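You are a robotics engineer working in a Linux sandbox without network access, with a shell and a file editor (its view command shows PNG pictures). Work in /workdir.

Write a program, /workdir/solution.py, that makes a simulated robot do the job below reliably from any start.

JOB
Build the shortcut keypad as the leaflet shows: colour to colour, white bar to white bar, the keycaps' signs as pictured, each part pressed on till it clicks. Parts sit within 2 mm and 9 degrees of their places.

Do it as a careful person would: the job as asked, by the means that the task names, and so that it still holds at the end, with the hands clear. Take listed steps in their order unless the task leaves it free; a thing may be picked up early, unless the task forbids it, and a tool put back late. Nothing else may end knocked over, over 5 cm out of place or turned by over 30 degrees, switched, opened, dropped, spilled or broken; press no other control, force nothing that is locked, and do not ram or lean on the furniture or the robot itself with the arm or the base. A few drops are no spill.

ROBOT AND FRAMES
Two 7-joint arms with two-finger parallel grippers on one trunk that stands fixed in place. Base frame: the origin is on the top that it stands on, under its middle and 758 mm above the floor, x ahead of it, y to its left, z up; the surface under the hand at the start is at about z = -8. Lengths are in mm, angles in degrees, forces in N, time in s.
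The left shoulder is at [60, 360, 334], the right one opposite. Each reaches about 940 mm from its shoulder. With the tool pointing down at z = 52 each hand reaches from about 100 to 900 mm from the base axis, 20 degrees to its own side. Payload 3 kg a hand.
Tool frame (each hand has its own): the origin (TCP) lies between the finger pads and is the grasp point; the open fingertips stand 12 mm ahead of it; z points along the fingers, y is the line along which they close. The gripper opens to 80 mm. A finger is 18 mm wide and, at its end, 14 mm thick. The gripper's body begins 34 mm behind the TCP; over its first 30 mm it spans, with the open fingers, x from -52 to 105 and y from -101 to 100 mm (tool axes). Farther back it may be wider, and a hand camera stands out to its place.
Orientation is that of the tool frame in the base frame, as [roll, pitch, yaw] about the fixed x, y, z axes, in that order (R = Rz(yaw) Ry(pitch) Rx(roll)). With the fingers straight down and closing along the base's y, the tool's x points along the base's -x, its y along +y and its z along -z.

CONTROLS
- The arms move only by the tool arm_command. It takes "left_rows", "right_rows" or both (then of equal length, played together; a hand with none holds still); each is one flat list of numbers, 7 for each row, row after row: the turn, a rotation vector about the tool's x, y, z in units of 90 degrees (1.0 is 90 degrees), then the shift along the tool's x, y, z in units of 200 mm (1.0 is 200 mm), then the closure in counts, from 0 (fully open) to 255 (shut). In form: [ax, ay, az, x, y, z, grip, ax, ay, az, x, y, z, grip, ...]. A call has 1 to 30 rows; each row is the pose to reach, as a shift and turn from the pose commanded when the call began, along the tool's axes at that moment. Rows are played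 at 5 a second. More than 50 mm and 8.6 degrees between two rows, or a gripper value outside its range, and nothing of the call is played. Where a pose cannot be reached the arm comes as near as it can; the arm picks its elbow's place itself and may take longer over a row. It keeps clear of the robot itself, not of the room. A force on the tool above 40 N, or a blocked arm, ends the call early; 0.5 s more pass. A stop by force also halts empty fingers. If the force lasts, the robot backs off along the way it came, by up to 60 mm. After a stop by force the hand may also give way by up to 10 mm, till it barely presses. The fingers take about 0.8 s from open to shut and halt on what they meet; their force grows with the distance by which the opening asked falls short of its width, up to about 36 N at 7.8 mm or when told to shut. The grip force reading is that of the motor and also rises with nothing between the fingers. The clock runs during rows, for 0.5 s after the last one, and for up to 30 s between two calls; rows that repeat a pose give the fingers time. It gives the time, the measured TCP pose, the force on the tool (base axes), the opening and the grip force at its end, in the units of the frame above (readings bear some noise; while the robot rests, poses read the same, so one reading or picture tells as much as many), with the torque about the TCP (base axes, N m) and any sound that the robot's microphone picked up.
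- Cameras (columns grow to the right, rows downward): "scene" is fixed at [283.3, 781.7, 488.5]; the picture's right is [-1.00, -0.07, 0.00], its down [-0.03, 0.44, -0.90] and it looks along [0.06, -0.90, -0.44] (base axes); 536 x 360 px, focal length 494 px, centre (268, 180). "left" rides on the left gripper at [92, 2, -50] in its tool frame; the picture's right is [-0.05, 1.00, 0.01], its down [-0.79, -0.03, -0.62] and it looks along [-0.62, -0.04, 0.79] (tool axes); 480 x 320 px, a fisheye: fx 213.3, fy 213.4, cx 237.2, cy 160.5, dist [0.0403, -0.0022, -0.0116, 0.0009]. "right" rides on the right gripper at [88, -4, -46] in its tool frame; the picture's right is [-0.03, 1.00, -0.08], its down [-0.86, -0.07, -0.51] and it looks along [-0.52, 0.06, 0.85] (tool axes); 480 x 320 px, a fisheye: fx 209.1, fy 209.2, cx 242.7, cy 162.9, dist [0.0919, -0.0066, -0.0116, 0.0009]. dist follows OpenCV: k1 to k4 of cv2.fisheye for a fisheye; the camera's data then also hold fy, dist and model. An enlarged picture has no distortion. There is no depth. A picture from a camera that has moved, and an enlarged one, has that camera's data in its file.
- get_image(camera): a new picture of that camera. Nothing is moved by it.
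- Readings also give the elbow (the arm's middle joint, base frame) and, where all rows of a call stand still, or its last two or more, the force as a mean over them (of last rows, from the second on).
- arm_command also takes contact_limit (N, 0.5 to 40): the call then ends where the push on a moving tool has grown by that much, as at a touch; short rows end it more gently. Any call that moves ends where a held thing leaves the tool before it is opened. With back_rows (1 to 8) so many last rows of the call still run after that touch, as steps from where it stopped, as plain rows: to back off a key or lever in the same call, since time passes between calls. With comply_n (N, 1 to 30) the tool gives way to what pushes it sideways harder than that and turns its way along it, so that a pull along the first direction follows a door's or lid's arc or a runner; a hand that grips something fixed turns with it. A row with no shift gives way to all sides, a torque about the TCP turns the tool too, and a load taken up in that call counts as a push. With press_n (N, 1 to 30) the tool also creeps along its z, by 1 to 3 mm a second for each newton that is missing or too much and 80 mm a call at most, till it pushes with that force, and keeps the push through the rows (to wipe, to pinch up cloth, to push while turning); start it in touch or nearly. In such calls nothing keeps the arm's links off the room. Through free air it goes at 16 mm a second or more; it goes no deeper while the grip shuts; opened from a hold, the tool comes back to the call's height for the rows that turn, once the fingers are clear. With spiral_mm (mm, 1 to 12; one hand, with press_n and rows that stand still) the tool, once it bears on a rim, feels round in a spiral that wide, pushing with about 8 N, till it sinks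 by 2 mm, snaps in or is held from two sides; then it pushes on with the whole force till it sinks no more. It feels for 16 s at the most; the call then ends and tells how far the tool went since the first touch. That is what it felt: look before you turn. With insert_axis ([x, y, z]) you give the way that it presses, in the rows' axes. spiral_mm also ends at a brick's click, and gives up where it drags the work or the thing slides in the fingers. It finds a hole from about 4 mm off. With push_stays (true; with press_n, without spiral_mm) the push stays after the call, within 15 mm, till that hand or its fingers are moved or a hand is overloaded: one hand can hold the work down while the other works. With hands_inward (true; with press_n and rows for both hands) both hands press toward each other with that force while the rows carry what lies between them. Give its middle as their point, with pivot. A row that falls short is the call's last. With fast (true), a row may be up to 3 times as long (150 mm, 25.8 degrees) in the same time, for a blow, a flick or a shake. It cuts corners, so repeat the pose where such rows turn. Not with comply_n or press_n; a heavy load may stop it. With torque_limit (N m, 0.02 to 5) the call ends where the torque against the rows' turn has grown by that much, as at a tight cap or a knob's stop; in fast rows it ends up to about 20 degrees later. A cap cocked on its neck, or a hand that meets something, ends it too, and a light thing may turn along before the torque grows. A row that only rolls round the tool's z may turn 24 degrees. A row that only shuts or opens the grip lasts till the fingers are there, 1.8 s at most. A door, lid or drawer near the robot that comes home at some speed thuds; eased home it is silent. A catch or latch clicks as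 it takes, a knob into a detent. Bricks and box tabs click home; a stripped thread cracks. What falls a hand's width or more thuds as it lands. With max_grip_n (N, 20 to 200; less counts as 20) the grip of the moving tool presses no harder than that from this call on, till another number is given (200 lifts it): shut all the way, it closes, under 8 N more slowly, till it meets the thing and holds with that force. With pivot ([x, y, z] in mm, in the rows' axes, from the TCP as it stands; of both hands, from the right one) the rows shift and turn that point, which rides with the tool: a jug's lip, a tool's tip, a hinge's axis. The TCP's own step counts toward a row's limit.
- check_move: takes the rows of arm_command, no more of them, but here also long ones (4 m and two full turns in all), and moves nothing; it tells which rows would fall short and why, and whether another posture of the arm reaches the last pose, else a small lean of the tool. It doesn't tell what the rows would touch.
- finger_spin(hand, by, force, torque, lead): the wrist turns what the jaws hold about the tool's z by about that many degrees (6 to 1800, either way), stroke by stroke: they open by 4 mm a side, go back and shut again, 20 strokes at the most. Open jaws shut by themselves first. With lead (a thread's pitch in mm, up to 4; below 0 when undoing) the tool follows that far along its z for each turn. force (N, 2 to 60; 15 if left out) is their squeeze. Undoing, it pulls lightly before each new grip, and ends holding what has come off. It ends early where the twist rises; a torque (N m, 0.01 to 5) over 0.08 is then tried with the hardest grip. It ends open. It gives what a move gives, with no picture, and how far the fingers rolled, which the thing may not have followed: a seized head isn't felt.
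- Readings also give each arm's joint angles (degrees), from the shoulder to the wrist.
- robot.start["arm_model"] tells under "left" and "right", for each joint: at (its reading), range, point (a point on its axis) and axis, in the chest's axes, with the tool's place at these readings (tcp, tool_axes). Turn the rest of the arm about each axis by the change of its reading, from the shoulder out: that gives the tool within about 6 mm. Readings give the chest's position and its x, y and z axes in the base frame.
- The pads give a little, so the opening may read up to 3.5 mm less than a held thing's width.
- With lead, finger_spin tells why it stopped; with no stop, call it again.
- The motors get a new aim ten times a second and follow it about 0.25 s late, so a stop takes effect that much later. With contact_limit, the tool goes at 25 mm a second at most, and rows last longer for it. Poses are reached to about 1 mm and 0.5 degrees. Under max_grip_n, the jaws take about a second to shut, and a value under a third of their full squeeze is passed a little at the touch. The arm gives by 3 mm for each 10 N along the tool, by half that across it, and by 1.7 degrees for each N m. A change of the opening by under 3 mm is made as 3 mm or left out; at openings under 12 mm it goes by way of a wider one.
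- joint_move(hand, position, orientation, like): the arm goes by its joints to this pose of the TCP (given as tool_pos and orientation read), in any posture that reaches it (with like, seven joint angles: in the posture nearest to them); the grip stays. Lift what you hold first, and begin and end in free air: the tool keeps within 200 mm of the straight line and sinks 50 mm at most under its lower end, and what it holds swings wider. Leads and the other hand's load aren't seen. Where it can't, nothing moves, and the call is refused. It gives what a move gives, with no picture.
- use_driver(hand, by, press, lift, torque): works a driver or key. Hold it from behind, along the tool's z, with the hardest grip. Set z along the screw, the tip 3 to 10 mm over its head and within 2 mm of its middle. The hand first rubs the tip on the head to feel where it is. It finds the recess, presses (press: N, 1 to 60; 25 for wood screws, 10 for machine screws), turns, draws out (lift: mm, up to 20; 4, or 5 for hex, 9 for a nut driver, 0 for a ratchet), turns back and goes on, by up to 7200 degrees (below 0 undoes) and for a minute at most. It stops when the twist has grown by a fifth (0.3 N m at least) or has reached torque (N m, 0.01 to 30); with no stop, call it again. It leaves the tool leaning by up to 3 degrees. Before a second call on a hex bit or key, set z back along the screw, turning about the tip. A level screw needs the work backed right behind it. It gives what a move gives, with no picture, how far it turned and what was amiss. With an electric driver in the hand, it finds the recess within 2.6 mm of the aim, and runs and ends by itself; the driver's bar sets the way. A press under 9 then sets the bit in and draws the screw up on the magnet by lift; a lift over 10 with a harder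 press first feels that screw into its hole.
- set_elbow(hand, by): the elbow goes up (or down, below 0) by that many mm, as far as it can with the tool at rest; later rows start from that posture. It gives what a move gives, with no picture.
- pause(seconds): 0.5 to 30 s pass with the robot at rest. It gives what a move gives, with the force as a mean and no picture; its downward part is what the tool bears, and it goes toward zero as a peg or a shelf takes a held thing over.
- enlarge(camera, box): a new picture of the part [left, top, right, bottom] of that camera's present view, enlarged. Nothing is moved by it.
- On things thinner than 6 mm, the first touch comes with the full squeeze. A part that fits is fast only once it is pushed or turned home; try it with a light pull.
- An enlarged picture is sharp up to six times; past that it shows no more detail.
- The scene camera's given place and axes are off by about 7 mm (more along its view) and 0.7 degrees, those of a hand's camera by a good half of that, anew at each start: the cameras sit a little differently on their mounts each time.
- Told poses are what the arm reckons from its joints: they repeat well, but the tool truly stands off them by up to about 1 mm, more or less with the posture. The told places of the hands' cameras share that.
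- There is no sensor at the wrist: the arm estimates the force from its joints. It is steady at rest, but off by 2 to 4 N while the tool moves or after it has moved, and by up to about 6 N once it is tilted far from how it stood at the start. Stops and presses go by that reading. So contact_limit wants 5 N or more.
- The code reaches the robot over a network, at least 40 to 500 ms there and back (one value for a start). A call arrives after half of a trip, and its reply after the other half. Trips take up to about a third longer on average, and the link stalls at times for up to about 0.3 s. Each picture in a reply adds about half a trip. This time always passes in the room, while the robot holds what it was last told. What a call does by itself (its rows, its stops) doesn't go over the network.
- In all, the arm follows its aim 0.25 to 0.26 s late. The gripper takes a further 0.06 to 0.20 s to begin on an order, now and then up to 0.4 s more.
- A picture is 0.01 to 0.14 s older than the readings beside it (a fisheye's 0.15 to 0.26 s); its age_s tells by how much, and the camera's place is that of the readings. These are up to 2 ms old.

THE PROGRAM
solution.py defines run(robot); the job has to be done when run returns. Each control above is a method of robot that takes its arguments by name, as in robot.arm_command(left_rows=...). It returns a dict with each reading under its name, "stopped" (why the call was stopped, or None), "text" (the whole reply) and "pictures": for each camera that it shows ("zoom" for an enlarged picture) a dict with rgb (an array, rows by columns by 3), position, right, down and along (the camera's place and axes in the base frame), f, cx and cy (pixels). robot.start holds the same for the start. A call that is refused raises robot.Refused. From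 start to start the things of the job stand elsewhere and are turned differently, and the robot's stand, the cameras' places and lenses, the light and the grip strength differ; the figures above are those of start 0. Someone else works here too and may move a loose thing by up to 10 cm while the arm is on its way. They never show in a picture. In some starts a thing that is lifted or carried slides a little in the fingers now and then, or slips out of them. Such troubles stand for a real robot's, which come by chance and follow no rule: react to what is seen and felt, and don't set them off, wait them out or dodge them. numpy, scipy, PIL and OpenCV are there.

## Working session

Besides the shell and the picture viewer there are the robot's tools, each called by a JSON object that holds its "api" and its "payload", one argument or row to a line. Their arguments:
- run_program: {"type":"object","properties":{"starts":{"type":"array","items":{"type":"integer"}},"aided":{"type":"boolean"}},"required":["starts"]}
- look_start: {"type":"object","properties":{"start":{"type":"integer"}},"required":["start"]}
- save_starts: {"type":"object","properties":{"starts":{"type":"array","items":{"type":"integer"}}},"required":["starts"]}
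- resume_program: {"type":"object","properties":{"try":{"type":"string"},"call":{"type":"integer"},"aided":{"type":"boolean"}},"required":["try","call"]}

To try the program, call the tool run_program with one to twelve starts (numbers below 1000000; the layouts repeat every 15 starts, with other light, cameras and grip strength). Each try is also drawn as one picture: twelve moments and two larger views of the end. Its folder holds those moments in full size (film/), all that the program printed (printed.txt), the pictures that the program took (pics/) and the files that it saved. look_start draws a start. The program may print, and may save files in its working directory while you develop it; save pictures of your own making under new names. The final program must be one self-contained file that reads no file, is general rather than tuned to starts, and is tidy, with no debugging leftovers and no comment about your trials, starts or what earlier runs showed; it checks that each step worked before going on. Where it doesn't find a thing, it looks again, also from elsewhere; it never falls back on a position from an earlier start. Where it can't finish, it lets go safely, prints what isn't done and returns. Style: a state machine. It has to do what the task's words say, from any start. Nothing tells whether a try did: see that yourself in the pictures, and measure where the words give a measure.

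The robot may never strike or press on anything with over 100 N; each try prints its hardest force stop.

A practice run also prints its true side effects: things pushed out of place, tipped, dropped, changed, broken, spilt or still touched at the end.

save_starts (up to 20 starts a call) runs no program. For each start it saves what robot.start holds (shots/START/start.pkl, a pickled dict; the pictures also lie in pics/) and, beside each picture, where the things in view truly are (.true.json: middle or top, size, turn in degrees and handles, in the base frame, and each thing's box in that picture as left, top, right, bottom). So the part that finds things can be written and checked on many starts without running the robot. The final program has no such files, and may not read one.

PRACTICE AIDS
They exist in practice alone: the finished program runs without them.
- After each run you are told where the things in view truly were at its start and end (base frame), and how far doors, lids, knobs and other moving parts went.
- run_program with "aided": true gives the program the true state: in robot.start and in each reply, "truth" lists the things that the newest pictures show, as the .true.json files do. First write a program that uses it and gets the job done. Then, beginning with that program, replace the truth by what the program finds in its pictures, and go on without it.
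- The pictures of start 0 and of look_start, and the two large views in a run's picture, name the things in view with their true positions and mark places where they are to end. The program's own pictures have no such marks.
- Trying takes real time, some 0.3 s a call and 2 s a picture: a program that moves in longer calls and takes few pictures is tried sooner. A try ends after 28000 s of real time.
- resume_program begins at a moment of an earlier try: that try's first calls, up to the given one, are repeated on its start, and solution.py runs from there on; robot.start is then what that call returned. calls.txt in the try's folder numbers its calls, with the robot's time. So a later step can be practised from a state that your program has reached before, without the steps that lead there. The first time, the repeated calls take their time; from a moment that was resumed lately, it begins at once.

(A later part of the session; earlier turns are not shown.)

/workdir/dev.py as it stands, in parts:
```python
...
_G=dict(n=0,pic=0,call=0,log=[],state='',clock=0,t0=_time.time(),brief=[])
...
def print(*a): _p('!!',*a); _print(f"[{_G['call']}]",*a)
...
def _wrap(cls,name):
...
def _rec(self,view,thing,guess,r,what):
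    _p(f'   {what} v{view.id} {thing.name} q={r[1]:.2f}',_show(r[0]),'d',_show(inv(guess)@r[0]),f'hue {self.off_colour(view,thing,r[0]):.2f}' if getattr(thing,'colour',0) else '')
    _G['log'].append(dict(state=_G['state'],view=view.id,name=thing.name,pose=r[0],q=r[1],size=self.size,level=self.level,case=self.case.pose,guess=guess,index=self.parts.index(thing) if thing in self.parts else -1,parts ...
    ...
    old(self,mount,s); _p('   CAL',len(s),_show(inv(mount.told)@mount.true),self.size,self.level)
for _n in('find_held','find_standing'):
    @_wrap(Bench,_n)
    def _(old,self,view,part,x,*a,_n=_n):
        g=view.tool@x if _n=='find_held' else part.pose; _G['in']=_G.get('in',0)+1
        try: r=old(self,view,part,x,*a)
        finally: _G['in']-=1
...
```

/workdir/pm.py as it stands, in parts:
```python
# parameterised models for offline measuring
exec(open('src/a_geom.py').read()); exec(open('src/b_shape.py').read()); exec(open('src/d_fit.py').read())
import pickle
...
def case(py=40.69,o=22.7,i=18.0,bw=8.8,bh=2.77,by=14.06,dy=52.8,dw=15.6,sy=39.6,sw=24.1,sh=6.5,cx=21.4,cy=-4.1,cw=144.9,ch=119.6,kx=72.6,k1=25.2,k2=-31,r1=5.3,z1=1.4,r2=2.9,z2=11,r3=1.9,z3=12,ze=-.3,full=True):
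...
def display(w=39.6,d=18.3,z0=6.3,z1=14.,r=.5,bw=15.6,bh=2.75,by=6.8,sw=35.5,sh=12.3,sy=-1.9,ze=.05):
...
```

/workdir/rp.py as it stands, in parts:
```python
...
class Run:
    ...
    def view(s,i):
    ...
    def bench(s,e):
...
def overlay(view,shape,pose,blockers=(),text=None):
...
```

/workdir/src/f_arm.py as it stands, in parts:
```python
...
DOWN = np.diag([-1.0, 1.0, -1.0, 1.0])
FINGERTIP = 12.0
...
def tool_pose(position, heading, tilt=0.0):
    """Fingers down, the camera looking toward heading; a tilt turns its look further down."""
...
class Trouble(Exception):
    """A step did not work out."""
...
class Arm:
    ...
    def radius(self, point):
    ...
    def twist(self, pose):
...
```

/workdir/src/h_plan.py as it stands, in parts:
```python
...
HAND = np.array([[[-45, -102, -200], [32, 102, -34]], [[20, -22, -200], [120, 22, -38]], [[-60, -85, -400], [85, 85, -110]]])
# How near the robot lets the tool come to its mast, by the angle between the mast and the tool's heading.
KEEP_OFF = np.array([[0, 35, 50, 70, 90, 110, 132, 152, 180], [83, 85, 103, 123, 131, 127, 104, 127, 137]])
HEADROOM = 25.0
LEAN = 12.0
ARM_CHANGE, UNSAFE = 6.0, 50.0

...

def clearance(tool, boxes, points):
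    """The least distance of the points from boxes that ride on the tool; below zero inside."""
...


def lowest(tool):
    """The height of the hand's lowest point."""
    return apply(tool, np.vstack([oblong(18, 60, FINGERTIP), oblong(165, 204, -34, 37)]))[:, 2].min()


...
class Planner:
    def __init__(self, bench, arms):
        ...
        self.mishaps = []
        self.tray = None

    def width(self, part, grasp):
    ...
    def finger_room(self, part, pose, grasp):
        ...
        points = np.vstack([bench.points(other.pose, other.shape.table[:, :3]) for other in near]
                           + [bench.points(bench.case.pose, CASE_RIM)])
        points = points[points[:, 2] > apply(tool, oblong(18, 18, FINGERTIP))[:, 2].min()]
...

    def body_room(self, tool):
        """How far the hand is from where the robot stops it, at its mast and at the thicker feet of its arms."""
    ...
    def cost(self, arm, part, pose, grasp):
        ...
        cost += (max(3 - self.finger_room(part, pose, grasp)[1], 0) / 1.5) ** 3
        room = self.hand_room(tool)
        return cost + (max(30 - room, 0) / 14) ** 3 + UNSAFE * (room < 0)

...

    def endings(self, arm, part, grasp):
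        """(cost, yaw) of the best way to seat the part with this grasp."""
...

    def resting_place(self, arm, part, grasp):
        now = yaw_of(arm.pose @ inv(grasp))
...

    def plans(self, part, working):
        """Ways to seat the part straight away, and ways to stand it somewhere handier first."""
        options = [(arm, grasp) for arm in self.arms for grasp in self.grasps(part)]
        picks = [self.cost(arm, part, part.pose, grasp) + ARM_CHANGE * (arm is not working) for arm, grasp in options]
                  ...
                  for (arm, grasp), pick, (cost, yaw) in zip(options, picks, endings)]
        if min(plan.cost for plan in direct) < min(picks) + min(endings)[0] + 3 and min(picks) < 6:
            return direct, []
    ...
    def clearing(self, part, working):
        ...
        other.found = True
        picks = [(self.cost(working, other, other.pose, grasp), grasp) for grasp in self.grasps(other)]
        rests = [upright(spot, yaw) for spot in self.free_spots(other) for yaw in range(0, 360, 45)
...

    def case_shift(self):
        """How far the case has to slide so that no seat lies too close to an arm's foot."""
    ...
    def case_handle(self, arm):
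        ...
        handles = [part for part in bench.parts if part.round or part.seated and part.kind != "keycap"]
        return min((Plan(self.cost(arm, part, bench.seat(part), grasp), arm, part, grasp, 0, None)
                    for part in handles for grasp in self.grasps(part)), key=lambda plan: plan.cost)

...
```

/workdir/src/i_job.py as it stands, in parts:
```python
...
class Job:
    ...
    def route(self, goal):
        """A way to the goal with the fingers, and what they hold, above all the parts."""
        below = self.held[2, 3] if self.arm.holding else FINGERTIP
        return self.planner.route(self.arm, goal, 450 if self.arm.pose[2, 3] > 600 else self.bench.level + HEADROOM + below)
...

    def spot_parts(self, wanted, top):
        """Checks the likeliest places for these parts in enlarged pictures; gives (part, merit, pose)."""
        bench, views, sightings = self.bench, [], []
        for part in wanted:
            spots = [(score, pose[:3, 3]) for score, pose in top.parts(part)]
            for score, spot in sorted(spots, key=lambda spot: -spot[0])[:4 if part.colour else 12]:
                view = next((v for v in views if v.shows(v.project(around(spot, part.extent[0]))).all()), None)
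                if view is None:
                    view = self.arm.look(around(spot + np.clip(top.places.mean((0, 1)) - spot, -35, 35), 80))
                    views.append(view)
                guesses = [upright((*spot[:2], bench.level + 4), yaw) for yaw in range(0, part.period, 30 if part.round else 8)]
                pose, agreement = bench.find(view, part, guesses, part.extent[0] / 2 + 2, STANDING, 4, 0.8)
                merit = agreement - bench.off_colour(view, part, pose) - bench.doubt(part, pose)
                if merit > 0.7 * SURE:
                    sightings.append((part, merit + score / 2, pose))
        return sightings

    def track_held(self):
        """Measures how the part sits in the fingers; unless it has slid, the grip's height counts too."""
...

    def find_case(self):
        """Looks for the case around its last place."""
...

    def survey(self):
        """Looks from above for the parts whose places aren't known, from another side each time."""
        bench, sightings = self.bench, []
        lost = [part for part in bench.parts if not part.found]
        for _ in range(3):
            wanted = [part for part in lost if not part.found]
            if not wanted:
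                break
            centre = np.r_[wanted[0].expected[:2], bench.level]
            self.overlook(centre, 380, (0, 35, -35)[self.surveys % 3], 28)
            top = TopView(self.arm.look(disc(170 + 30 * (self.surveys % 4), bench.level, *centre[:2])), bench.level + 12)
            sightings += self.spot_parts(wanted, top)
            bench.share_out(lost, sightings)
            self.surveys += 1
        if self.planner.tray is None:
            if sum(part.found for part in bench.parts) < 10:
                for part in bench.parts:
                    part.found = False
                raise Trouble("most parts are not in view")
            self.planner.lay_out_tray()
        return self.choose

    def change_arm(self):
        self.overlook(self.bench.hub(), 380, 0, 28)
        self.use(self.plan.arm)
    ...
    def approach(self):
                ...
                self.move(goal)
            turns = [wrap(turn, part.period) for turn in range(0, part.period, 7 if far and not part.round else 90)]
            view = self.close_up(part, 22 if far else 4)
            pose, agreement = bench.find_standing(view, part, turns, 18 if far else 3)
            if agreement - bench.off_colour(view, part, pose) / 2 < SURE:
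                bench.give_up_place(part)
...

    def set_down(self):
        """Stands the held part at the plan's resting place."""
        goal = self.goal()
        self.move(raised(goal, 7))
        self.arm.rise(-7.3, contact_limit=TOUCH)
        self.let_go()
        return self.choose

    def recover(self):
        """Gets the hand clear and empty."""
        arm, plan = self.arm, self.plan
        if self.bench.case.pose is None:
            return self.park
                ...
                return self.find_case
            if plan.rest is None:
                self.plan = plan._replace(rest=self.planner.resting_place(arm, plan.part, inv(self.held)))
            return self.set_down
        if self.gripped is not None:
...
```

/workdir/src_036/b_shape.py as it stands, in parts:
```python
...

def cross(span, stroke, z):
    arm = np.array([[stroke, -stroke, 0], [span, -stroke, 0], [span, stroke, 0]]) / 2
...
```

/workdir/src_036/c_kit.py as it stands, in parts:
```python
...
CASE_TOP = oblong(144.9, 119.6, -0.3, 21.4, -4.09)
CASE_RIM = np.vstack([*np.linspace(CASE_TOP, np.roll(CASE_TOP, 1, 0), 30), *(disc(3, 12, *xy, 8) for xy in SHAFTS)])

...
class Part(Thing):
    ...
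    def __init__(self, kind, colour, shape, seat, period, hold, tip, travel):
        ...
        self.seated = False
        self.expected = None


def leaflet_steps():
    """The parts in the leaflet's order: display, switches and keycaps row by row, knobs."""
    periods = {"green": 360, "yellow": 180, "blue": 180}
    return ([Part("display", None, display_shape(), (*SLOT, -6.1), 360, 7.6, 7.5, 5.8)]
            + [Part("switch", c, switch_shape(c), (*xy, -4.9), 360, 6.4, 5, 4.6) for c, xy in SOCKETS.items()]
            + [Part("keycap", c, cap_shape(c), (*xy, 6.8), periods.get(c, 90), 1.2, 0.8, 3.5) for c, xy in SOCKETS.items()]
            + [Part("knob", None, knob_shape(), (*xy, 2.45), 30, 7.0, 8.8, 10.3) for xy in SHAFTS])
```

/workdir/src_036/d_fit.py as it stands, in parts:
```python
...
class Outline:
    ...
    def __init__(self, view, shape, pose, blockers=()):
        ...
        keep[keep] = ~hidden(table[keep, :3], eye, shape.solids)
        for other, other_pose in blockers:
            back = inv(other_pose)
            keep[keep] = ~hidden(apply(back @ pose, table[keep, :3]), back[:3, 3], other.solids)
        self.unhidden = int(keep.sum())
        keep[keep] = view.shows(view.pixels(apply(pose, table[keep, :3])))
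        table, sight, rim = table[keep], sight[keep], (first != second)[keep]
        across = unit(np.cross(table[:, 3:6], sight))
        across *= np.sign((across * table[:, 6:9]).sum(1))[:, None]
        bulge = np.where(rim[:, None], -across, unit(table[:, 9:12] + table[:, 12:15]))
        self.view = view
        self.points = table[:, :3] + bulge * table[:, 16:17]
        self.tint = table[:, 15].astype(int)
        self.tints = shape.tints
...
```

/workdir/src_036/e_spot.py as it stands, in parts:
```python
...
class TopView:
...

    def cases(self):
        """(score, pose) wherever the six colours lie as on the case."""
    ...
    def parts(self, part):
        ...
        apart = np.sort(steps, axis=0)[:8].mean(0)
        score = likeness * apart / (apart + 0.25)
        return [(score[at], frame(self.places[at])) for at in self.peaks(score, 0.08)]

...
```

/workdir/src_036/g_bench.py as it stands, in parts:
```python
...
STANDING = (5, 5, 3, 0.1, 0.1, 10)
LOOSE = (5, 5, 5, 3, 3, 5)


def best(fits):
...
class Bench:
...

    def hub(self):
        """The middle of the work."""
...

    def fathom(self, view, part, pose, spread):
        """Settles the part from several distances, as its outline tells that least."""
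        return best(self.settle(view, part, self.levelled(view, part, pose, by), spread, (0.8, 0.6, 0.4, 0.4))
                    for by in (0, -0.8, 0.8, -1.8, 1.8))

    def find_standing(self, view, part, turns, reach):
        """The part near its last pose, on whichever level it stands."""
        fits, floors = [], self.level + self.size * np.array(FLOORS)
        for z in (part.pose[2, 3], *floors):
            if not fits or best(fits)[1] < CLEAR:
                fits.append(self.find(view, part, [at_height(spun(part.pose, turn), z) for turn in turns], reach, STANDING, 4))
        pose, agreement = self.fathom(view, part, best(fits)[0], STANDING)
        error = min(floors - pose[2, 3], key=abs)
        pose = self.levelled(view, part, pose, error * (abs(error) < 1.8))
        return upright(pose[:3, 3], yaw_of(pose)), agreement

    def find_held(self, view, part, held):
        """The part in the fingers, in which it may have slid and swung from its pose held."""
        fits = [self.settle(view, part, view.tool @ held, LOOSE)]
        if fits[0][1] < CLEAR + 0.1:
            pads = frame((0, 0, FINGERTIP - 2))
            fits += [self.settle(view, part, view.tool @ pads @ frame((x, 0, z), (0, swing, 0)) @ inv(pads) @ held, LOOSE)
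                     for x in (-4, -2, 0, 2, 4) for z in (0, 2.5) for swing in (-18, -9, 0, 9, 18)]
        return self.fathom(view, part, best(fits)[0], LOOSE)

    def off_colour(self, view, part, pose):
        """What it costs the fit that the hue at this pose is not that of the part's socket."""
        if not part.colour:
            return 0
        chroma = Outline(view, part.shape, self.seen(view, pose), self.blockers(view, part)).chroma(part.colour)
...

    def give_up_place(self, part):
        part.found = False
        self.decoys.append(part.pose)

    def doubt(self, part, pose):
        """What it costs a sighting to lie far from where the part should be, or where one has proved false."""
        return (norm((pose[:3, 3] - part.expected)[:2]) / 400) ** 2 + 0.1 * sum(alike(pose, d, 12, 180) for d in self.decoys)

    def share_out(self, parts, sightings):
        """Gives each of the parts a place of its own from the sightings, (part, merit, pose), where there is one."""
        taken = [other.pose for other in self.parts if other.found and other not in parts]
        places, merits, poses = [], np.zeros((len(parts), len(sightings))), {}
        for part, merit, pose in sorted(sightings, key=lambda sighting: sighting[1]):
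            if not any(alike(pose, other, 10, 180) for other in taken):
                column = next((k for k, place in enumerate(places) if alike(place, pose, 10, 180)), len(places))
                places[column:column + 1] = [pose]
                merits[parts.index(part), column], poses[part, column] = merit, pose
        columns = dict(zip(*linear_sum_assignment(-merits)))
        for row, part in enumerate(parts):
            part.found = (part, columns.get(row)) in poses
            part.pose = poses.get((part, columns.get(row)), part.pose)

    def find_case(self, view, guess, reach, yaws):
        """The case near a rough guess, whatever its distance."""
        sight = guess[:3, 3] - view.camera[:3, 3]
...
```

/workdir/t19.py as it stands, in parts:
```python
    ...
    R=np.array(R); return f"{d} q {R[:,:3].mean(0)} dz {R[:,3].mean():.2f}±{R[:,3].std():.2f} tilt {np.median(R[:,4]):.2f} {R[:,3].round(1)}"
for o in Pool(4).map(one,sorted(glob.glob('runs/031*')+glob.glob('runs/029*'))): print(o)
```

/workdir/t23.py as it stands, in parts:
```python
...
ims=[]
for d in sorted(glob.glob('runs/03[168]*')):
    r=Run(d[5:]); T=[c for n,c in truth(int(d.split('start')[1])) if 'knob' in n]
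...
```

View /workdir/v/a.png

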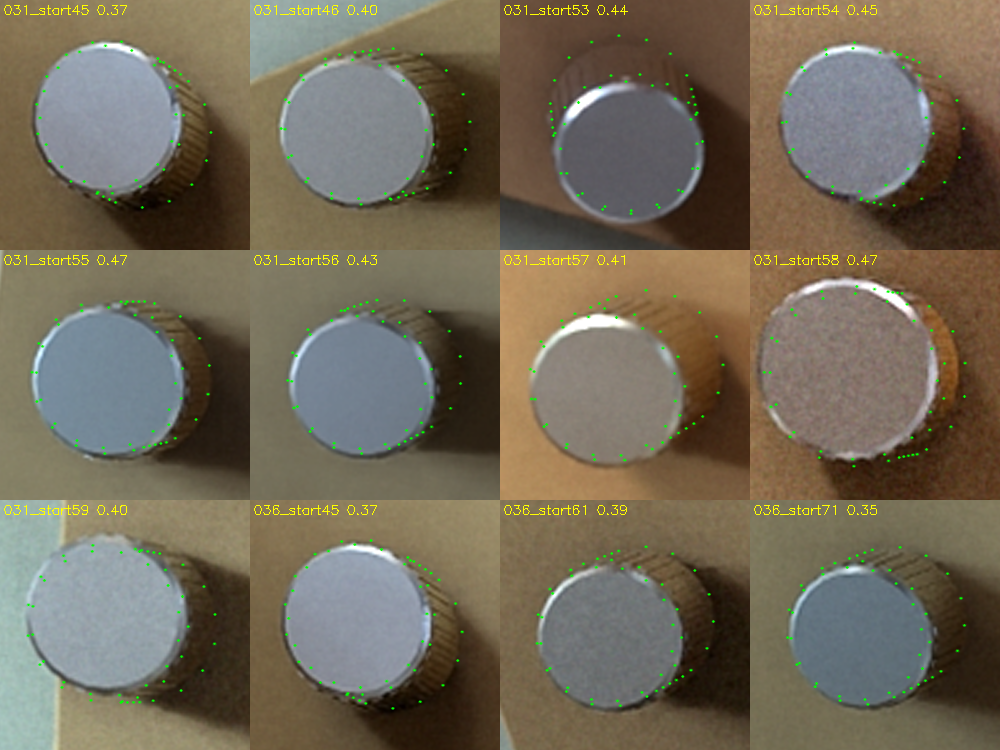

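```bash
cd /workdir && cat > t24.py <<'E'
exec(open('t17.py').read().split("ims=[]")[0])
for d in sorted(glob.glob('runs/03[168]*')+glob.glob('runs/029*')):
    r=Run(d[5:]); e=[e for e in r.log if e['state']=='survey'][0]; b,_=r.bench(e); top=TopView(r.view(e['view']-1),b.level+12)
    T=[c for n,c in truth(int(d.split('start')[1])) if 'knob' in n]
    maps=edge_maps(top.log,[None])[0]
    ring=np.array([top.moved(m,o) for m,o in zip(maps,disc(10.2,0,sides=16))])
    o=d[5:]
    for sc in (ring.mean(0),np.sqrt(ring).mean(0)**2,np.sort(ring,0)[:12].mean(0)):
        sp=sorted([(sc[at],top.places[at]) for at in top.peaks(sc,.05)],key=lambda s:-s[0])
        t=[max([s for s,p in sp if norm(p[:2]-c[:2])<10],default=0) for c in T]; f=max(s for s,p in sp if all(norm(p[:2]-c[:2])>10 for c in T))
        o+=f' | {np.array(t)} {f:.2f}'
    print(o)
E
python t24.py
```

```text
029_start31 | [0.52 0.51] 0.67 | [0.45 0.47] 0.66 | [0.42 0.43] 0.64
029_start33 | [0.64 0.54] 0.77 | [0.63 0.53] 0.76 | [0.57 0.45] 0.74
029_start35 | [0.   0.54] 0.67 | [0.   0.52] 0.67 | [0.   0.44] 0.63
029_start37 | [0.75 0.67] 0.71 | [0.75 0.66] 0.69 | [0.71 0.6 ] 0.66
029_start39 | [0.61 0.63] 0.68 | [0.6  0.62] 0.68 | [0.53 0.57] 0.66
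029_start42 | [0.78 0.  ] 0.71 | [0.78 0.  ] 0.71 | [0.75 0.  ] 0.68
031_start45 | [0.74 0.79] 0.70 | [0.74 0.79] 0.70 | [0.7  0.77] 0.67
031_start46 | [0.56 0.58] 0.70 | [0.49 0.56] 0.69 | [0.45 0.49] 0.67
031_start53 | [0.76 0.65] 0.68 | [0.76 0.6 ] 0.64 | [0.73 0.58] 0.64
031_start54 | [0.68 0.61] 0.66 | [0.67 0.59] 0.65 | [0.62 0.53] 0.62
031_start55 | [0.48 0.63] 0.68 | [0.   0.62] 0.64 | [0.   0.55] 0.63
031_start56 | [0.54 0.52] 0.68 | [0.52 0.47] 0.67 | [0.45 0.41] 0.63
031_start57 | [0.82 0.58] 0.70 | [0.82 0.57] 0.70 | [0.8  0.52] 0.67
031_start58 | [0.79 0.68] 0.68 | [0.78 0.68] 0.67 | [0.75 0.63] 0.62
031_start59 | [0.8  0.48] 0.73 | [0.79 0.37] 0.73 | [0.77 0.34] 0.69
036_start45 | [0.74 0.8 ] 0.70 | [0.74 0.8 ] 0.70 | [0.69 0.78] 0.67
036_start54 | [0.66 0.57] 0.71 | [0.65 0.56] 0.70 | [0.59 0.49] 0.67
036_start61 | [0.53 0.6 ] 0.68 | [0.4  0.59] 0.68 | [0.43 0.53] 0.65
036_start71 | [0.54 0.52] 0.68 | [0.53 0.5 ] 0.68 | [0.45 0.42] 0.64
036_start72 | [0.81 0.67] 0.70 | [0.81 0.67] 0.70 | [0.78 0.63] 0.67
036_start74 | [0.75 0.52] 0.73 | [0.75 0.41] 0.73 | [0.71 0.41] 0.70
038_start60 | [0.72 0.82] 0.72 | [0.71 0.82] 0.71 | [0.66 0.81] 0.70
038_start63 | [0.64 0.57] 0.74 | [0.63 0.56] 0.73 | [0.57 0.5 ] 0.71
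038_start69 | [0.65 0.51] 0.71 | [0.64 0.44] 0.71 | [0.58 0.4 ] 0.69
038_start74 | [0.77 0.53] 0.71 | [0.77 0.42] 0.70 | [0.74 0.42] 0.67
038_start76 | [0.58 0.62] 0.72 | [0.49 0.61] 0.72 | [0.48 0.55] 0.69
038_start89 | [0.83 0.62] 0.66 | [0.83 0.57] 0.66 | [0.82 0.54] 0.62
```

```bash
cd /workdir && cat > t24.py <<'E'
exec(open('t17.py').read().split("ims=[]")[0])
for d in sorted(glob.glob('runs/03[168]*')+glob.glob('runs/029*')):
    r=Run(d[5:]); e=[e for e in r.log if e['state']=='survey'][0]; b,_=r.bench(e); self=top=TopView(r.view(e['view']-1),b.level+12); part=b.parts[-1]
    T=[c for n,c in truth(int(d.split('start')[1])) if 'knob' in n]
    maps=edge_maps(top.log,[None])[0]
    ring=np.array([top.moved(m,o) for m,o in zip(maps,disc(10.2,0,sides=16))]).mean(0)
    inner=np.array([top.moved(m,o) for m,o in zip(maps,disc(4,0,sides=16))]).mean(0)
    chroma = blurred(self.chroma, 3 / self.GRAIN)
    log = blurred(self.log - 0.85 * self.log.mean(2, keepdims=True), 2.5 / self.GRAIN)
    likeness = np.exp(-(norm(chroma - (-0.03, -0.06), axis=2) / 0.2) ** 2)
    l2 = np.exp(-(norm(chroma - (-0.03, -0.06), axis=2) / 0.35) ** 2)
    steps = [norm(self.moved(log, offset) - log, axis=2) for offset in disc(part.extent[0] / 2 + 6, 0, sides=12)]
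    apart = np.sort(steps, axis=0)[:8].mean(0); apart=apart/(apart+.25)
    o=d[5:]
    for sc in (l2*ring,l2*(ring-inner),l2*(apart+ring-inner)/2):
        sp=sorted([(sc[at],top.places[at]) for at in top.peaks(sc,.05)],key=lambda s:-s[0])
        t=[max([s for s,p in sp if norm(p[:2]-c[:2])<10],default=0) for c in T]; f=[s for s,p in sp if all(norm(p[:2]-c[:2])>10 for c in T)]
        o+=f' | {np.array(t)} {max(f):.2f} rank {sum(x>min(t) for x in f)}'
    print(o)
E
python t24.py
```

```text
029_start31 | [0.52 0.48] 0.53 rank 3 | [0.44 0.39] 0.39 rank 1 | [0.44 0.42] 0.45 rank 1
029_start33 | [0.64 0.52] 0.62 rank 5 | [0.55 0.42] 0.51 rank 1 | [0.54 0.44] 0.46 rank 2
029_start35 | [0.46 0.53] 0.55 rank 3 | [0.4  0.47] 0.53 rank 1 | [0.41 0.47] 0.44 rank 2
029_start37 | [0.71 0.66] 0.66 rank 1 | [0.61 0.57] 0.38 rank 0 | [0.59 0.56] 0.48 rank 0
029_start39 | [0.6  0.61] 0.62 rank 1 | [0.53 0.49] 0.41 rank 0 | [0.54 0.51] 0.48 rank 0
029_start42 | [0.76 0.29] 0.61 rank 25 | [0.73 0.12] 0.38 rank 46 | [0.65 0.24] 0.41 rank 19
031_start45 | [0.74 0.63] 0.56 rank 0 | [0.67 0.55] 0.40 rank 0 | [0.63 0.48] 0.42 rank 0
031_start46 | [0.55 0.5 ] 0.59 rank 3 | [0.49 0.44] 0.36 rank 0 | [0.45 0.42] 0.42 rank 0
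031_start53 | [0.72 0.6 ] 0.58 rank 0 | [0.64 0.49] 0.44 rank 0 | [0.54 0.44] 0.45 rank 1
031_start54 | [0.67 0.6 ] 0.62 rank 1 | [0.6  0.52] 0.42 rank 0 | [0.59 0.52] 0.49 rank 0
031_start55 | [0.48 0.62] 0.63 rank 6 | [0.45 0.56] 0.39 rank 0 | [0.42 0.53] 0.43 rank 2
031_start56 | [0.54 0.5 ] 0.58 rank 1 | [0.44 0.41] 0.33 rank 0 | [0.48 0.44] 0.41 rank 0
031_start57 | [0.75 0.56] 0.58 rank 1 | [0.71 0.46] 0.44 rank 0 | [0.59 0.47] 0.46 rank 0
031_start58 | [0.66 0.62] 0.62 rank 1 | [0.61 0.52] 0.46 rank 0 | [0.52 0.48] 0.43 rank 0
031_start59 | [0.75 0.48] 0.62 rank 7 | [0.67 0.45] 0.51 rank 2 | [0.55 0.4 ] 0.44 rank 3
036_start45 | [0.74 0.63] 0.54 rank 0 | [0.65 0.57] 0.37 rank 0 | [0.62 0.49] 0.41 rank 0
036_start54 | [0.66 0.57] 0.69 rank 3 | [0.59 0.49] 0.42 rank 0 | [0.59 0.5 ] 0.50 rank 1
036_start61 | [0.53 0.59] 0.58 rank 1 | [0.47 0.52] 0.37 rank 0 | [0.45 0.51] 0.42 rank 0
036_start71 | [0.54 0.51] 0.53 rank 1 | [0.43 0.42] 0.38 rank 0 | [0.49 0.46] 0.43 rank 0
036_start72 | [0.69 0.66] 0.61 rank 0 | [0.66 0.55] 0.46 rank 0 | [0.57 0.55] 0.45 rank 0
036_start74 | [0.68 0.52] 0.61 rank 2 | [0.61 0.45] 0.49 rank 1 | [0.5  0.41] 0.44 rank 3
038_start60 | [0.7  0.65] 0.55 rank 0 | [0.62 0.57] 0.40 rank 0 | [0.58 0.5 ] 0.43 rank 0
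038_start63 | [0.64 0.56] 0.59 rank 3 | [0.55 0.48] 0.45 rank 0 | [0.56 0.5 ] 0.46 rank 0
038_start69 | [0.58 0.48] 0.59 rank 7 | [0.52 0.42] 0.39 rank 0 | [0.48 0.43] 0.44 rank 1
038_start74 | [0.71 0.53] 0.61 rank 2 | [0.63 0.48] 0.46 rank 0 | [0.52 0.42] 0.44 rank 3
038_start76 | [0.57 0.6 ] 0.49 rank 0 | [0.47 0.52] 0.35 rank 0 | [0.47 0.52] 0.42 rank 0
038_start89 | [0.83 0.62] 0.62 rank 0 | [0.78 0.57] 0.53 rank 0 | [0.64 0.48] 0.42 rank 0
```

```bash
cd /workdir && grep -n "unhidden" src/*.py dev.py; cat > e.py <<'E'
from sub import *
f='src/c_kit.py'
sub(f,'''        self.expected = None

''','''        self.expected = None
        self.lying = [upright((0, 0, 0), yaw) @ spun(frame(turn=(tilt, 0, 0)), roll) for tilt in (45, 93, 135, 180)
                      for roll in range(0, period if tilt < 180 else 1, 90) for yaw in range(0, 360, 12)]

    @property
    def tipped(self):
        return tilt_of(self.pose) > TIPPED

''')
sub(f,'''MARKS = ''','''TIPPED = 8
MARKS = ''')
f='src/d_fit.py'
sub(f,'''        self.unhidden = int(keep.sum())
''','')
sub(f,'''        for other, other_pose in blockers:''','''        facing = keep.sum()
        for other, other_pose in blockers:''')
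sub(f,'''        self.view = view
        self.points =''','''        self.view = view
        self.in_sight = keep.sum() / max(facing, 1)
        self.points =''')
f='src/e_spot.py'
sub(f,"axis=2) / 0.2) ** 2)","axis=2) / 0.3) ** 2)")
sub(f,'''        score = likeness * apart / (apart + 0.25)
''','''        apart /= apart + 0.25
        score = likeness * ((apart + self.ring(part.extent[0] / 2) - self.ring(4)) / 2 if part.round else apart)
''')
sub(f,'''    def cases(self):''','''    def ring(self, radius):
        """At each place, how much of an edge runs round it at this radius."""
        edges = edge_maps(self.log, [None])[0]
        return np.mean([self.moved(edge, offset) for edge, offset in zip(edges, disc(radius, 0, sides=16))], 0)

    def cases(self):''')
f='src/g_bench.py'
sub(f,'''LOOSE = (5, 5, 5, 3, 3, 5)
''','''LOOSE = (5, 5, 5, 3, 3, 5)
LYING = (4, 4, 4, 10, 10, 10)
''')
sub(f,'''    def hub(self):''','''    def floors(self):
        return self.level + self.size * np.array(FLOORS)

    def underside(self, part, pose):
        return self.points(pose, part.shape.corners)[:, 2].min() - part.shape.corners[:, 2].min()

    def laid(self, part, attitude, place):
        """The pose in which the part, turned as the attitude is, rests with its middle over the place."""
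        x, y, _ = self.points(attitude, part.middle)
        return frame(np.subtract(place, (x, y, self.underside(part, attitude)))) @ attitude

    def hub(self):''')
between(f,"    def fathom(self","    def find_held(self",'''    def fathom(self, view, part, pose, spread):
        """Settles the part from several distances, which its outline tells least; a knob, whose rims lie close, also from aside."""
        starts = [self.levelled(view, part, pose, by) for by in (0, -0.8, 0.8, -1.8, 1.8)]
        starts += [frame(aside) @ pose for aside in disc(0.9, 0, sides=6) if part.round]
        return best(self.settle(view, part, start, spread, (0.8, 0.6, 0.4, 0.4)) for start in starts)

    def find_loose(self, view, part, last, reach, floors=(), may_lie=True):
        """The part near its last pose, at that height or on one of the floors: standing, unless it fits far better lying."""
        x, y, _ = self.points(last, part.middle)
        turns = range(0, part.period, part.period if part.round else 7)
        ways = [([upright((0, 0, 0), yaw_of(last) + wrap(turn, part.period)) for turn in turns], STANDING, 4, 0)]
        ways += [([last] + part.lying, LYING, 10, 0.1)] * may_lie
        fits = [(last, 0)]
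        for (attitudes, spread, tries, handicap), z in itertools.product(ways, (self.underside(part, last), *floors)):
            if best(fits)[1] < CLEAR:
                guesses = [self.laid(part, attitude, (x, y, z)) for attitude in attitudes]
                pose, agreement = self.find(view, part, guesses, reach, spread, tries)
                if agreement > 0.6 * SURE:
                    pose, agreement = self.fathom(view, part, pose, spread)
                fits.append((pose, agreement - handicap))
        pose, agreement = best(fits)
        error = min(self.floors() - self.underside(part, pose), key=abs)
        pose = self.levelled(view, part, pose, error * (abs(error) < 1.8))
        if tilt_of(pose) < TIPPED:
            return upright(pose[:3, 3], yaw_of(pose)), agreement
        rolls = range(0, 360, 180 if part.kind == "display" else 90)
        return min((spun(pose, roll) for roll in rolls), key=lambda same: norm(turn_of(inv(last) @ same))), agreement

''')
between(f,"    def off_colour(self","    def give_up_place",'''    def flaws(self, view, part, pose):
        """What it costs a fit that much of the part is out of sight, or that its hue is not that of its socket."""
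        outline = Outline(view, part.shape, self.seen(view, pose), self.blockers(view, part))
        cost = 2 * max(0.6 - outline.in_sight, 0)
        if part.colour:
            chroma, wanted = outline.chroma(part.colour), self.paints[part.colour]
            cost += (norm(chroma - wanted * np.clip(chroma @ wanted / (wanted @ wanted), 0.4, 2)) / 0.6) ** 2
        return cost

''')
between(f,"    def give_up_place","    def find_case(self",'''    def give_up_place(self, part):
        part.found = False
        self.decoys.append(self.centre(part))

    def doubt(self, part, place):
        """What it costs a sighting to lie far from where the part should be, or where one has proved false."""
        return (norm((place - part.expected)[:2]) / 400) ** 2 + 0.15 * sum(norm((place - d)[:2]) < 12 for d in self.decoys)

    def share_out(self, parts, sightings):
        """Gives each of the parts a place of its own from the sightings, (part, merit, pose), where there is one."""
        taken = [self.centre(other) for other in self.parts if other.found and other not in parts]
        places, merits, poses = [], np.zeros((len(parts), len(sightings))), {}
        for part, merit, pose in sorted(sightings, key=lambda sighting: sighting[1]):
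            middle = self.points(pose, part.middle)
            if all(norm(middle - other) > 8 for other in taken):
                column = next((k for k, place in enumerate(places) if norm(middle - place) < 10), len(places))
                places[column:column + 1] = [middle]
                merits[parts.index(part), column], poses[part, column] = merit ** 2, pose
        columns = dict(zip(*linear_sum_assignment(-merits)))
        for row, part in enumerate(parts):
            part.found = (part, columns.get(row)) in poses
            part.pose = poses.get((part, columns.get(row)), part.pose)

''')
f='src/h_plan.py'
sub(f,"LEAN = 12.0\n","LEAN, STEEPEST = 12.0, 49.0\n")
sub(f,"        self.tray = None\n","        self.tray = self.board_rim = np.zeros((0, 3))\n")
sub(f,"+ [bench.points(bench.case.pose, CASE_RIM)])","+ [bench.points(bench.case.pose, CASE_RIM), self.board_rim])")
sub(f,'''    def body_room(self''','''    def low_room(self, tool):
        """The room between the hand and the kit, which it only comes near when it leans far or reaches down to the desk."""
        bench = self.bench
        if apply(tool, SKIRT)[:, 2].min() > bench.level + HEADROOM + 2:
            return 99
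        points = [bench.points(part.pose, part.shape.corners) for part in bench.parts if part.found]
        return clearance(tool, HAND, np.vstack(points + [bench.points(bench.case.pose, CASE_RIM), self.tray, self.board_rim]))

    def body_room(self''')
sub(f,"np.vstack([oblong(18, 60, FINGERTIP), oblong(165, 204, -34, 37)])","np.vstack([oblong(18, 60, FINGERTIP), SKIRT])")
sub(f,"# How near the robot lets","SKIRT = oblong(165, 204, -34, 37)\n# How near the robot lets")
sub(f,'''        room = self.hand_room(tool)
        return cost''','''        room = min(self.hand_room(tool), 4 * self.low_room(tool))
        return cost''')
sub(f,'''    def endings(self''','''    def lying_grasps(self, part):
        """Grasps across a tipped part, with a corner of the pads round its middle and the fingertips over the floor."""
        bench = self.bench
        underside = bench.underside(part, part.pose)
        floor = underside + max(min(bench.floors() - underside, key=abs), 0)
        across = bearing(min(part.pose[:3, :2].T, key=lambda axis: abs(axis[2])))
        tools = [tool_pose(bench.centre(part), across + turn, lean) @ frame((4, 0, 3.5 - FINGERTIP))
                 for turn in range(0, 360, 90) for lean in (-LEAN, 0, 30)]
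        return [inv(part.pose) @ raised(tool, max(floor + 1.2 - lowest(tool), 0)) for tool in tools]

    def endings(self''')
between(f,"    def resting_place(self","    def plans(self",'''    def resting(self, arm, part, grasp, spots):
        """The best way to leave the part at one of the spots, as nearly upright as the hand can lean."""
        axis, plans = inv(grasp)[:3, 2], []
        lean = np.clip(bearing((-axis[2], axis[0])), -LEAN, STEEPEST)
        for spot, heading in itertools.product(spots, range(0, 360, 45)):
            rest = self.bench.laid(part, tool_pose(spot, heading, lean) @ inv(grasp), spot)
            rest = raised(rest, max(spot[2] + 1 - lowest(rest @ grasp), 0))
            turn = abs(arm.twist(rest @ grasp) - arm.twist(part.pose @ grasp))
            plans.append(Plan(self.cost(arm, part, rest, grasp) + tilt_of(rest) / 8 + turn / 300, arm, part, grasp, None, rest))
        return cheapest(plans)

    def shifting(self, part, working, spots):
        """The best way to take the part, also a tipped one, to one of the spots."""
        plans = []
        for arm, grasp in itertools.product(self.arms, self.lying_grasps(part) if part.tipped else self.grasps(part)):
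            plan = self.resting(arm, part, grasp, spots)
            plans.append(dearer(plan, self.cost(arm, part, part.pose, grasp) + ARM_CHANGE * (arm is not working)))
        return cheapest(plans)

    def lay_out_tray(self):
        """Notes the flat stretch on which the parts stand, but for the display's holder, and about where it ends."""
        display, *places = [part.pose[:3, 3] for part in self.bench.parts if part.found or part.kind == "display"]
        z = np.median(places, axis=0)[2]
        places = np.array([place[:2] for place in places if abs(place[2] - z) < 8])
        grid = np.array(list(itertools.product(*(np.arange(a, b, 4.0) for a, b in zip(places.min(0), places.max(0))))))
        walls = ConvexHull(places).equations
        grid = grid[((grid @ walls[:, :2].T + walls[:, 2]).max(1) < -8) & (norm(grid - display[:2], axis=1) > 60)]
        self.tray = np.c_[grid, np.full(len(grid), z)]
        middle, (length, width), yaw = cv2.minAreaRect(np.float32(places))
        self.board_rim = apply(upright((*middle, z - 3), yaw), rim(oblong(length + 22, width + 22, 0)))

''')
between(f,"        picks = [(self.cost(working, other","    def case_shift",'''        spots = [spot for spot in self.free_spots(other) if norm(spot - part.pose[:3, 3]) > 45]
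        return [dearer(self.shifting(other, working, spots[:2]), 4 + onward)] if spots else []

    def best(self, part, working):
        direct, relays = self.plans(part, working)
        return cheapest(direct + relays + (self.clearing(part, working) if relays else []))

''')
sub(f,'''        options = [(arm, grasp) for arm in self.arms''','''        if part.tipped:
            return [], [self.shifting(part, working, self.free_spots(part))]
        options = [(arm, grasp) for arm in self.arms''')
sub(f,"if min(plan.cost for plan in direct) <","if cheapest(direct).cost <")
sub(f,'''        return min((Plan(self.cost(arm, part, bench.seat(part), grasp), arm, part, grasp, 0, None)
                    for part in handles for grasp in self.grasps(part)), key=lambda plan: plan.cost)''','''        return cheapest(Plan(self.cost(arm, part, bench.seat(part), grasp), arm, part, grasp, 0, None)
                        for part in handles for grasp in self.grasps(part))''')
sub(f,'''def clearance(tool''','''def cheapest(plans):
    return min(plans, key=lambda plan: plan.cost)


def dearer(plan, by):
    return plan._replace(cost=plan.cost + by)


def clearance(tool''')
sub('src/b_shape.py','''def cross(span''','''def rim(corners):
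    return np.vstack(np.linspace(corners, np.roll(corners, 1, 0), 40))


def cross(span''')
sub('src/c_kit.py',"np.vstack([*np.linspace(CASE_TOP, np.roll(CASE_TOP, 1, 0), 30), ","np.vstack([rim(CASE_TOP), ")
sub('src/d_fit.py',"table, sight, rim = table[keep]","table, sight, outer = table[keep]")
sub('src/d_fit.py',"np.where(rim[:, None]","np.where(outer[:, None]")
f='src/i_job.py'
sub(f,"below = self.held[2, 3] if self.arm.holding else FINGERTIP","below = apply(self.held, self.plan.part.shape.corners)[:, 2].max() if self.arm.holding else FINGERTIP")
between(f,"    def spot_parts(self","    def track_held",'''    def spot_parts(self, wanted, top):
        """Checks the likeliest places for these parts in enlarged pictures; gives (part, merit, pose)."""
        bench, views, sightings = self.bench, [], []
        for part in wanted:
            spots = [(score - bench.doubt(part, pose[:3, 3]), pose[:3, 3]) for score, pose in top.parts(part)]
            for score, spot in sorted(spots, key=lambda spot: -spot[0])[:4 if part.colour else 8]:
                view = next((v for v in views if v.shows(v.project(around(spot, part.extent[0]))).all()), None)
                if view is None:
                    view = self.arm.look(around(spot + np.clip(top.places.mean((0, 1)) - spot, -35, 35), 80))
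                    views.append(view)
                guess = frame((*spot[:2], bench.floors()[0]))
                pose, agreement = bench.find_loose(view, part, guess, part.extent[0] / 2 + 2, may_lie=len(wanted) < 4)
                merit = agreement - bench.flaws(view, part, pose) + (score - bench.doubt(part, spot)) / 2
                if merit > SURE:
                    sightings.append((part, merit, pose))
        return sightings

''')
between(f,"    def survey(self","    def change_arm",'''    def survey(self):
        """Looks from above for the parts whose places aren't known, from another side each time; at last for all anew."""
        bench, sightings = self.bench, []
        anew = self.surveys >= 6 or not len(self.planner.tray)
        lost = [part for part in bench.parts if not part.seated and (anew or not part.found)]
        bench.share_out(lost, sightings)
        for _ in range(3):
            wanted = [part for part in lost if not part.found]
            if not wanted or lost[0].found and not anew:
                break
            centre = np.r_[wanted[0].expected[:2], bench.level]
            self.overlook(centre, 380, (0, 35, -35)[self.surveys % 3], 28)
            top = TopView(self.arm.look(disc(170 + 30 * (self.surveys % 4), bench.level, *centre[:2])), bench.level + 12)
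            sightings += self.spot_parts(wanted, top)
            bench.share_out(lost, sightings)
            self.surveys += 1
        if not len(self.planner.tray):
            if sum(part.found for part in bench.parts) < 10:
                bench.share_out(lost, [])
                raise Trouble("most parts are not in view")
            self.planner.lay_out_tray()
        return self.choose

''')
sub(f,'''            turns = [wrap(turn, part.period) for turn in range(0, part.period, 7 if far and not part.round else 90)]
''','')
sub(f,"bench.find_standing(view, part, turns, 18 if far else 3)","bench.find_loose(view, part, part.pose, 18 if far else 3, bench.floors())")
sub(f,"bench.off_colour(view, part, pose) / 2","bench.flaws(view, part, pose) / 2")
between(f,"    def set_down(self","    def recover",'''    def set_down(self):
        """Leaves the held part at the plan's resting place."""
        arm, goal = self.arm, self.goal()
        self.attempt = [Mishap(arm, goal, 20, 4)]
        self.move(raised(goal, 16))
        arm.rise(-16.3, contact_limit=TOUCH)
        if arm.pose[2, 3] > goal[2, 3] + 5:
            raise Trouble(f"something lies under the {self.plan.part.name}")
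        self.let_go()
        return self.choose

''')
sub(f,'''            if plan.rest is None:
                self.plan = plan._replace(rest=self.planner.resting_place(arm, plan.part, inv(self.held)))
''','''            self.plan = self.planner.resting(arm, plan.part, inv(self.held), self.planner.free_spots(plan.part))
''')
f='dev.py'
sub(f,"self.off_colour(view,thing,r[0]):.2f}' if getattr(thing,'colour',0)","self.flaws(view,thing,r[0]):.2f} tilt {tilt_of(r[0]):.0f} under {self.underside(thing,r[0])-self.level:.1f}' if thing is not self.case")
sub(f,"for _n in('find_held','find_standing'):","for _n in('find_held','find_loose'):")
sub(f,"def _(old,self,view,part,x,*a,_n=_n):","def _(old,self,view,part,x,*a,_n=_n,**k):")
sub(f,"if _n=='find_held' else part.pose;","if _n=='find_held' else x;")
sub(f,"r=old(self,view,part,x,*a)","r=old(self,view,part,x,*a,**k)")
E
python e.py; cat > x6.py <<'E'
PATIENCE=22
_D=dict(done=set(),rng=None)
@_wrap(Job,'carry')
def _(old,self):
    b,arm,part=self.bench,self.arm,self.plan.part; i=b.parts.index(part)
    if _D['rng'] is None: _D['rng']=np.random.default_rng(int(abs(b.case.pose[0,3])*100))
    rng=_D['rng']
    if i in _D['done'] or rng.random()>(.5 if 0<i<13 else .6): _D['done'].add(i); return old(self)
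    _D['done'].add(i)
    place=arm.pose[:3,3]+rng.uniform(0.1,1)*(self.goal()-arm.pose)[:3,3]
    goal=tool_pose((*place[:2],b.level+62),yaw_of(arm.pose@DOWN),rng.uniform(25,62))
    if not self.route(goal): return old(self)
    self.move(goal); arm.open(arm.gap+12); arm.play([arm.pose]*3)
    _G['brief'].append('DROP '+part.name)
    raise Trouble('dropped '+part.name)
@_wrap(Job,'finish')
def _(old,self):
    part=next((p for p in self.bench.parts if not p.seated),None)
    if part is None or self.arm.holding: return old(self)
    print('GAVE UP',part.name); self.rounds=self.surveys=0; self.planner.mishaps=[]
    for p in self.bench.parts:
        if p is part or part.kind=='switch' and p.colour==part.colour: p.seated=True; p.found=False
    return self.choose
E
./mk.sh x6.py; cat > t25.py <<'E'
exec(open('rp.py').read())
r=Run('031_start55'); ims=[]
for e in r.log:
    if e['view']>=77 and e['name']=='blue switch' and (e['state']=='approach' or e['view']<84):
        b,p=r.bench(e); v=r.view(e['view']); t=time.time()
        far=e['state']=='approach'
        pose,q=b.find_loose(v,p,e['guess'],18 if far else 10,b.floors() if far else ())
        s=f"{e['state'][:3]} v{e['view']} old {e['q']:.2f} q {q:.2f} flaws {b.flaws(v,p,pose):.2f} tilt {tilt_of(pose):.0f} u {b.underside(p,pose)-b.level:.1f}"
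        print(s,b.points(pose,p.middle),f'{time.time()-t:.1f}s')
        if far or q>.5: ims.append(overlay(v,p.shape,b.seen(v,pose),b.blockers(v,p),s))
        if len(ims)==6: break
ims=[cv2.resize(i,(480,480)) for i in ims]; ims+=[ims[0]*0]*(-len(ims)%3)
cv2.imwrite('v/a.png',np.vstack([np.hstack(ims[i:i+3]) for i in range(0,len(ims),3)]))
E
python t25.py
```

```text
src/d_fit.py:83:        self.unhidden = int(keep.sum())
1954 solution.py
sur v78 old 0.29 q 0.84 flaws 0.00 tilt 140 u 7.1 [ 240.39 -148.97   27.7 ] 1.5s
sur v79 old 0.31 q 0.67 flaws 0.00 tilt 138 u 3.6 [189.19  66.06  24.99] 1.0s
sur v79 old 0.37 q 0.67 flaws 0.00 tilt 138 u 3.6 [189.18  66.07  24.97] 1.0s
sur v79 old 0.31 q 0.57 flaws 0.00 tilt 133 u 3.6 [196.86  65.9   25.38] 1.0s
sur v81 old 0.41 q 0.76 flaws 0.02 tilt 179 u 3.6 [ 238.62 -148.24   24.48] 0.8s
sur v82 old 0.35 q 0.52 flaws 0.01 tilt 134 u 3.6 [190.32  69.84  24.93] 0.9s
```

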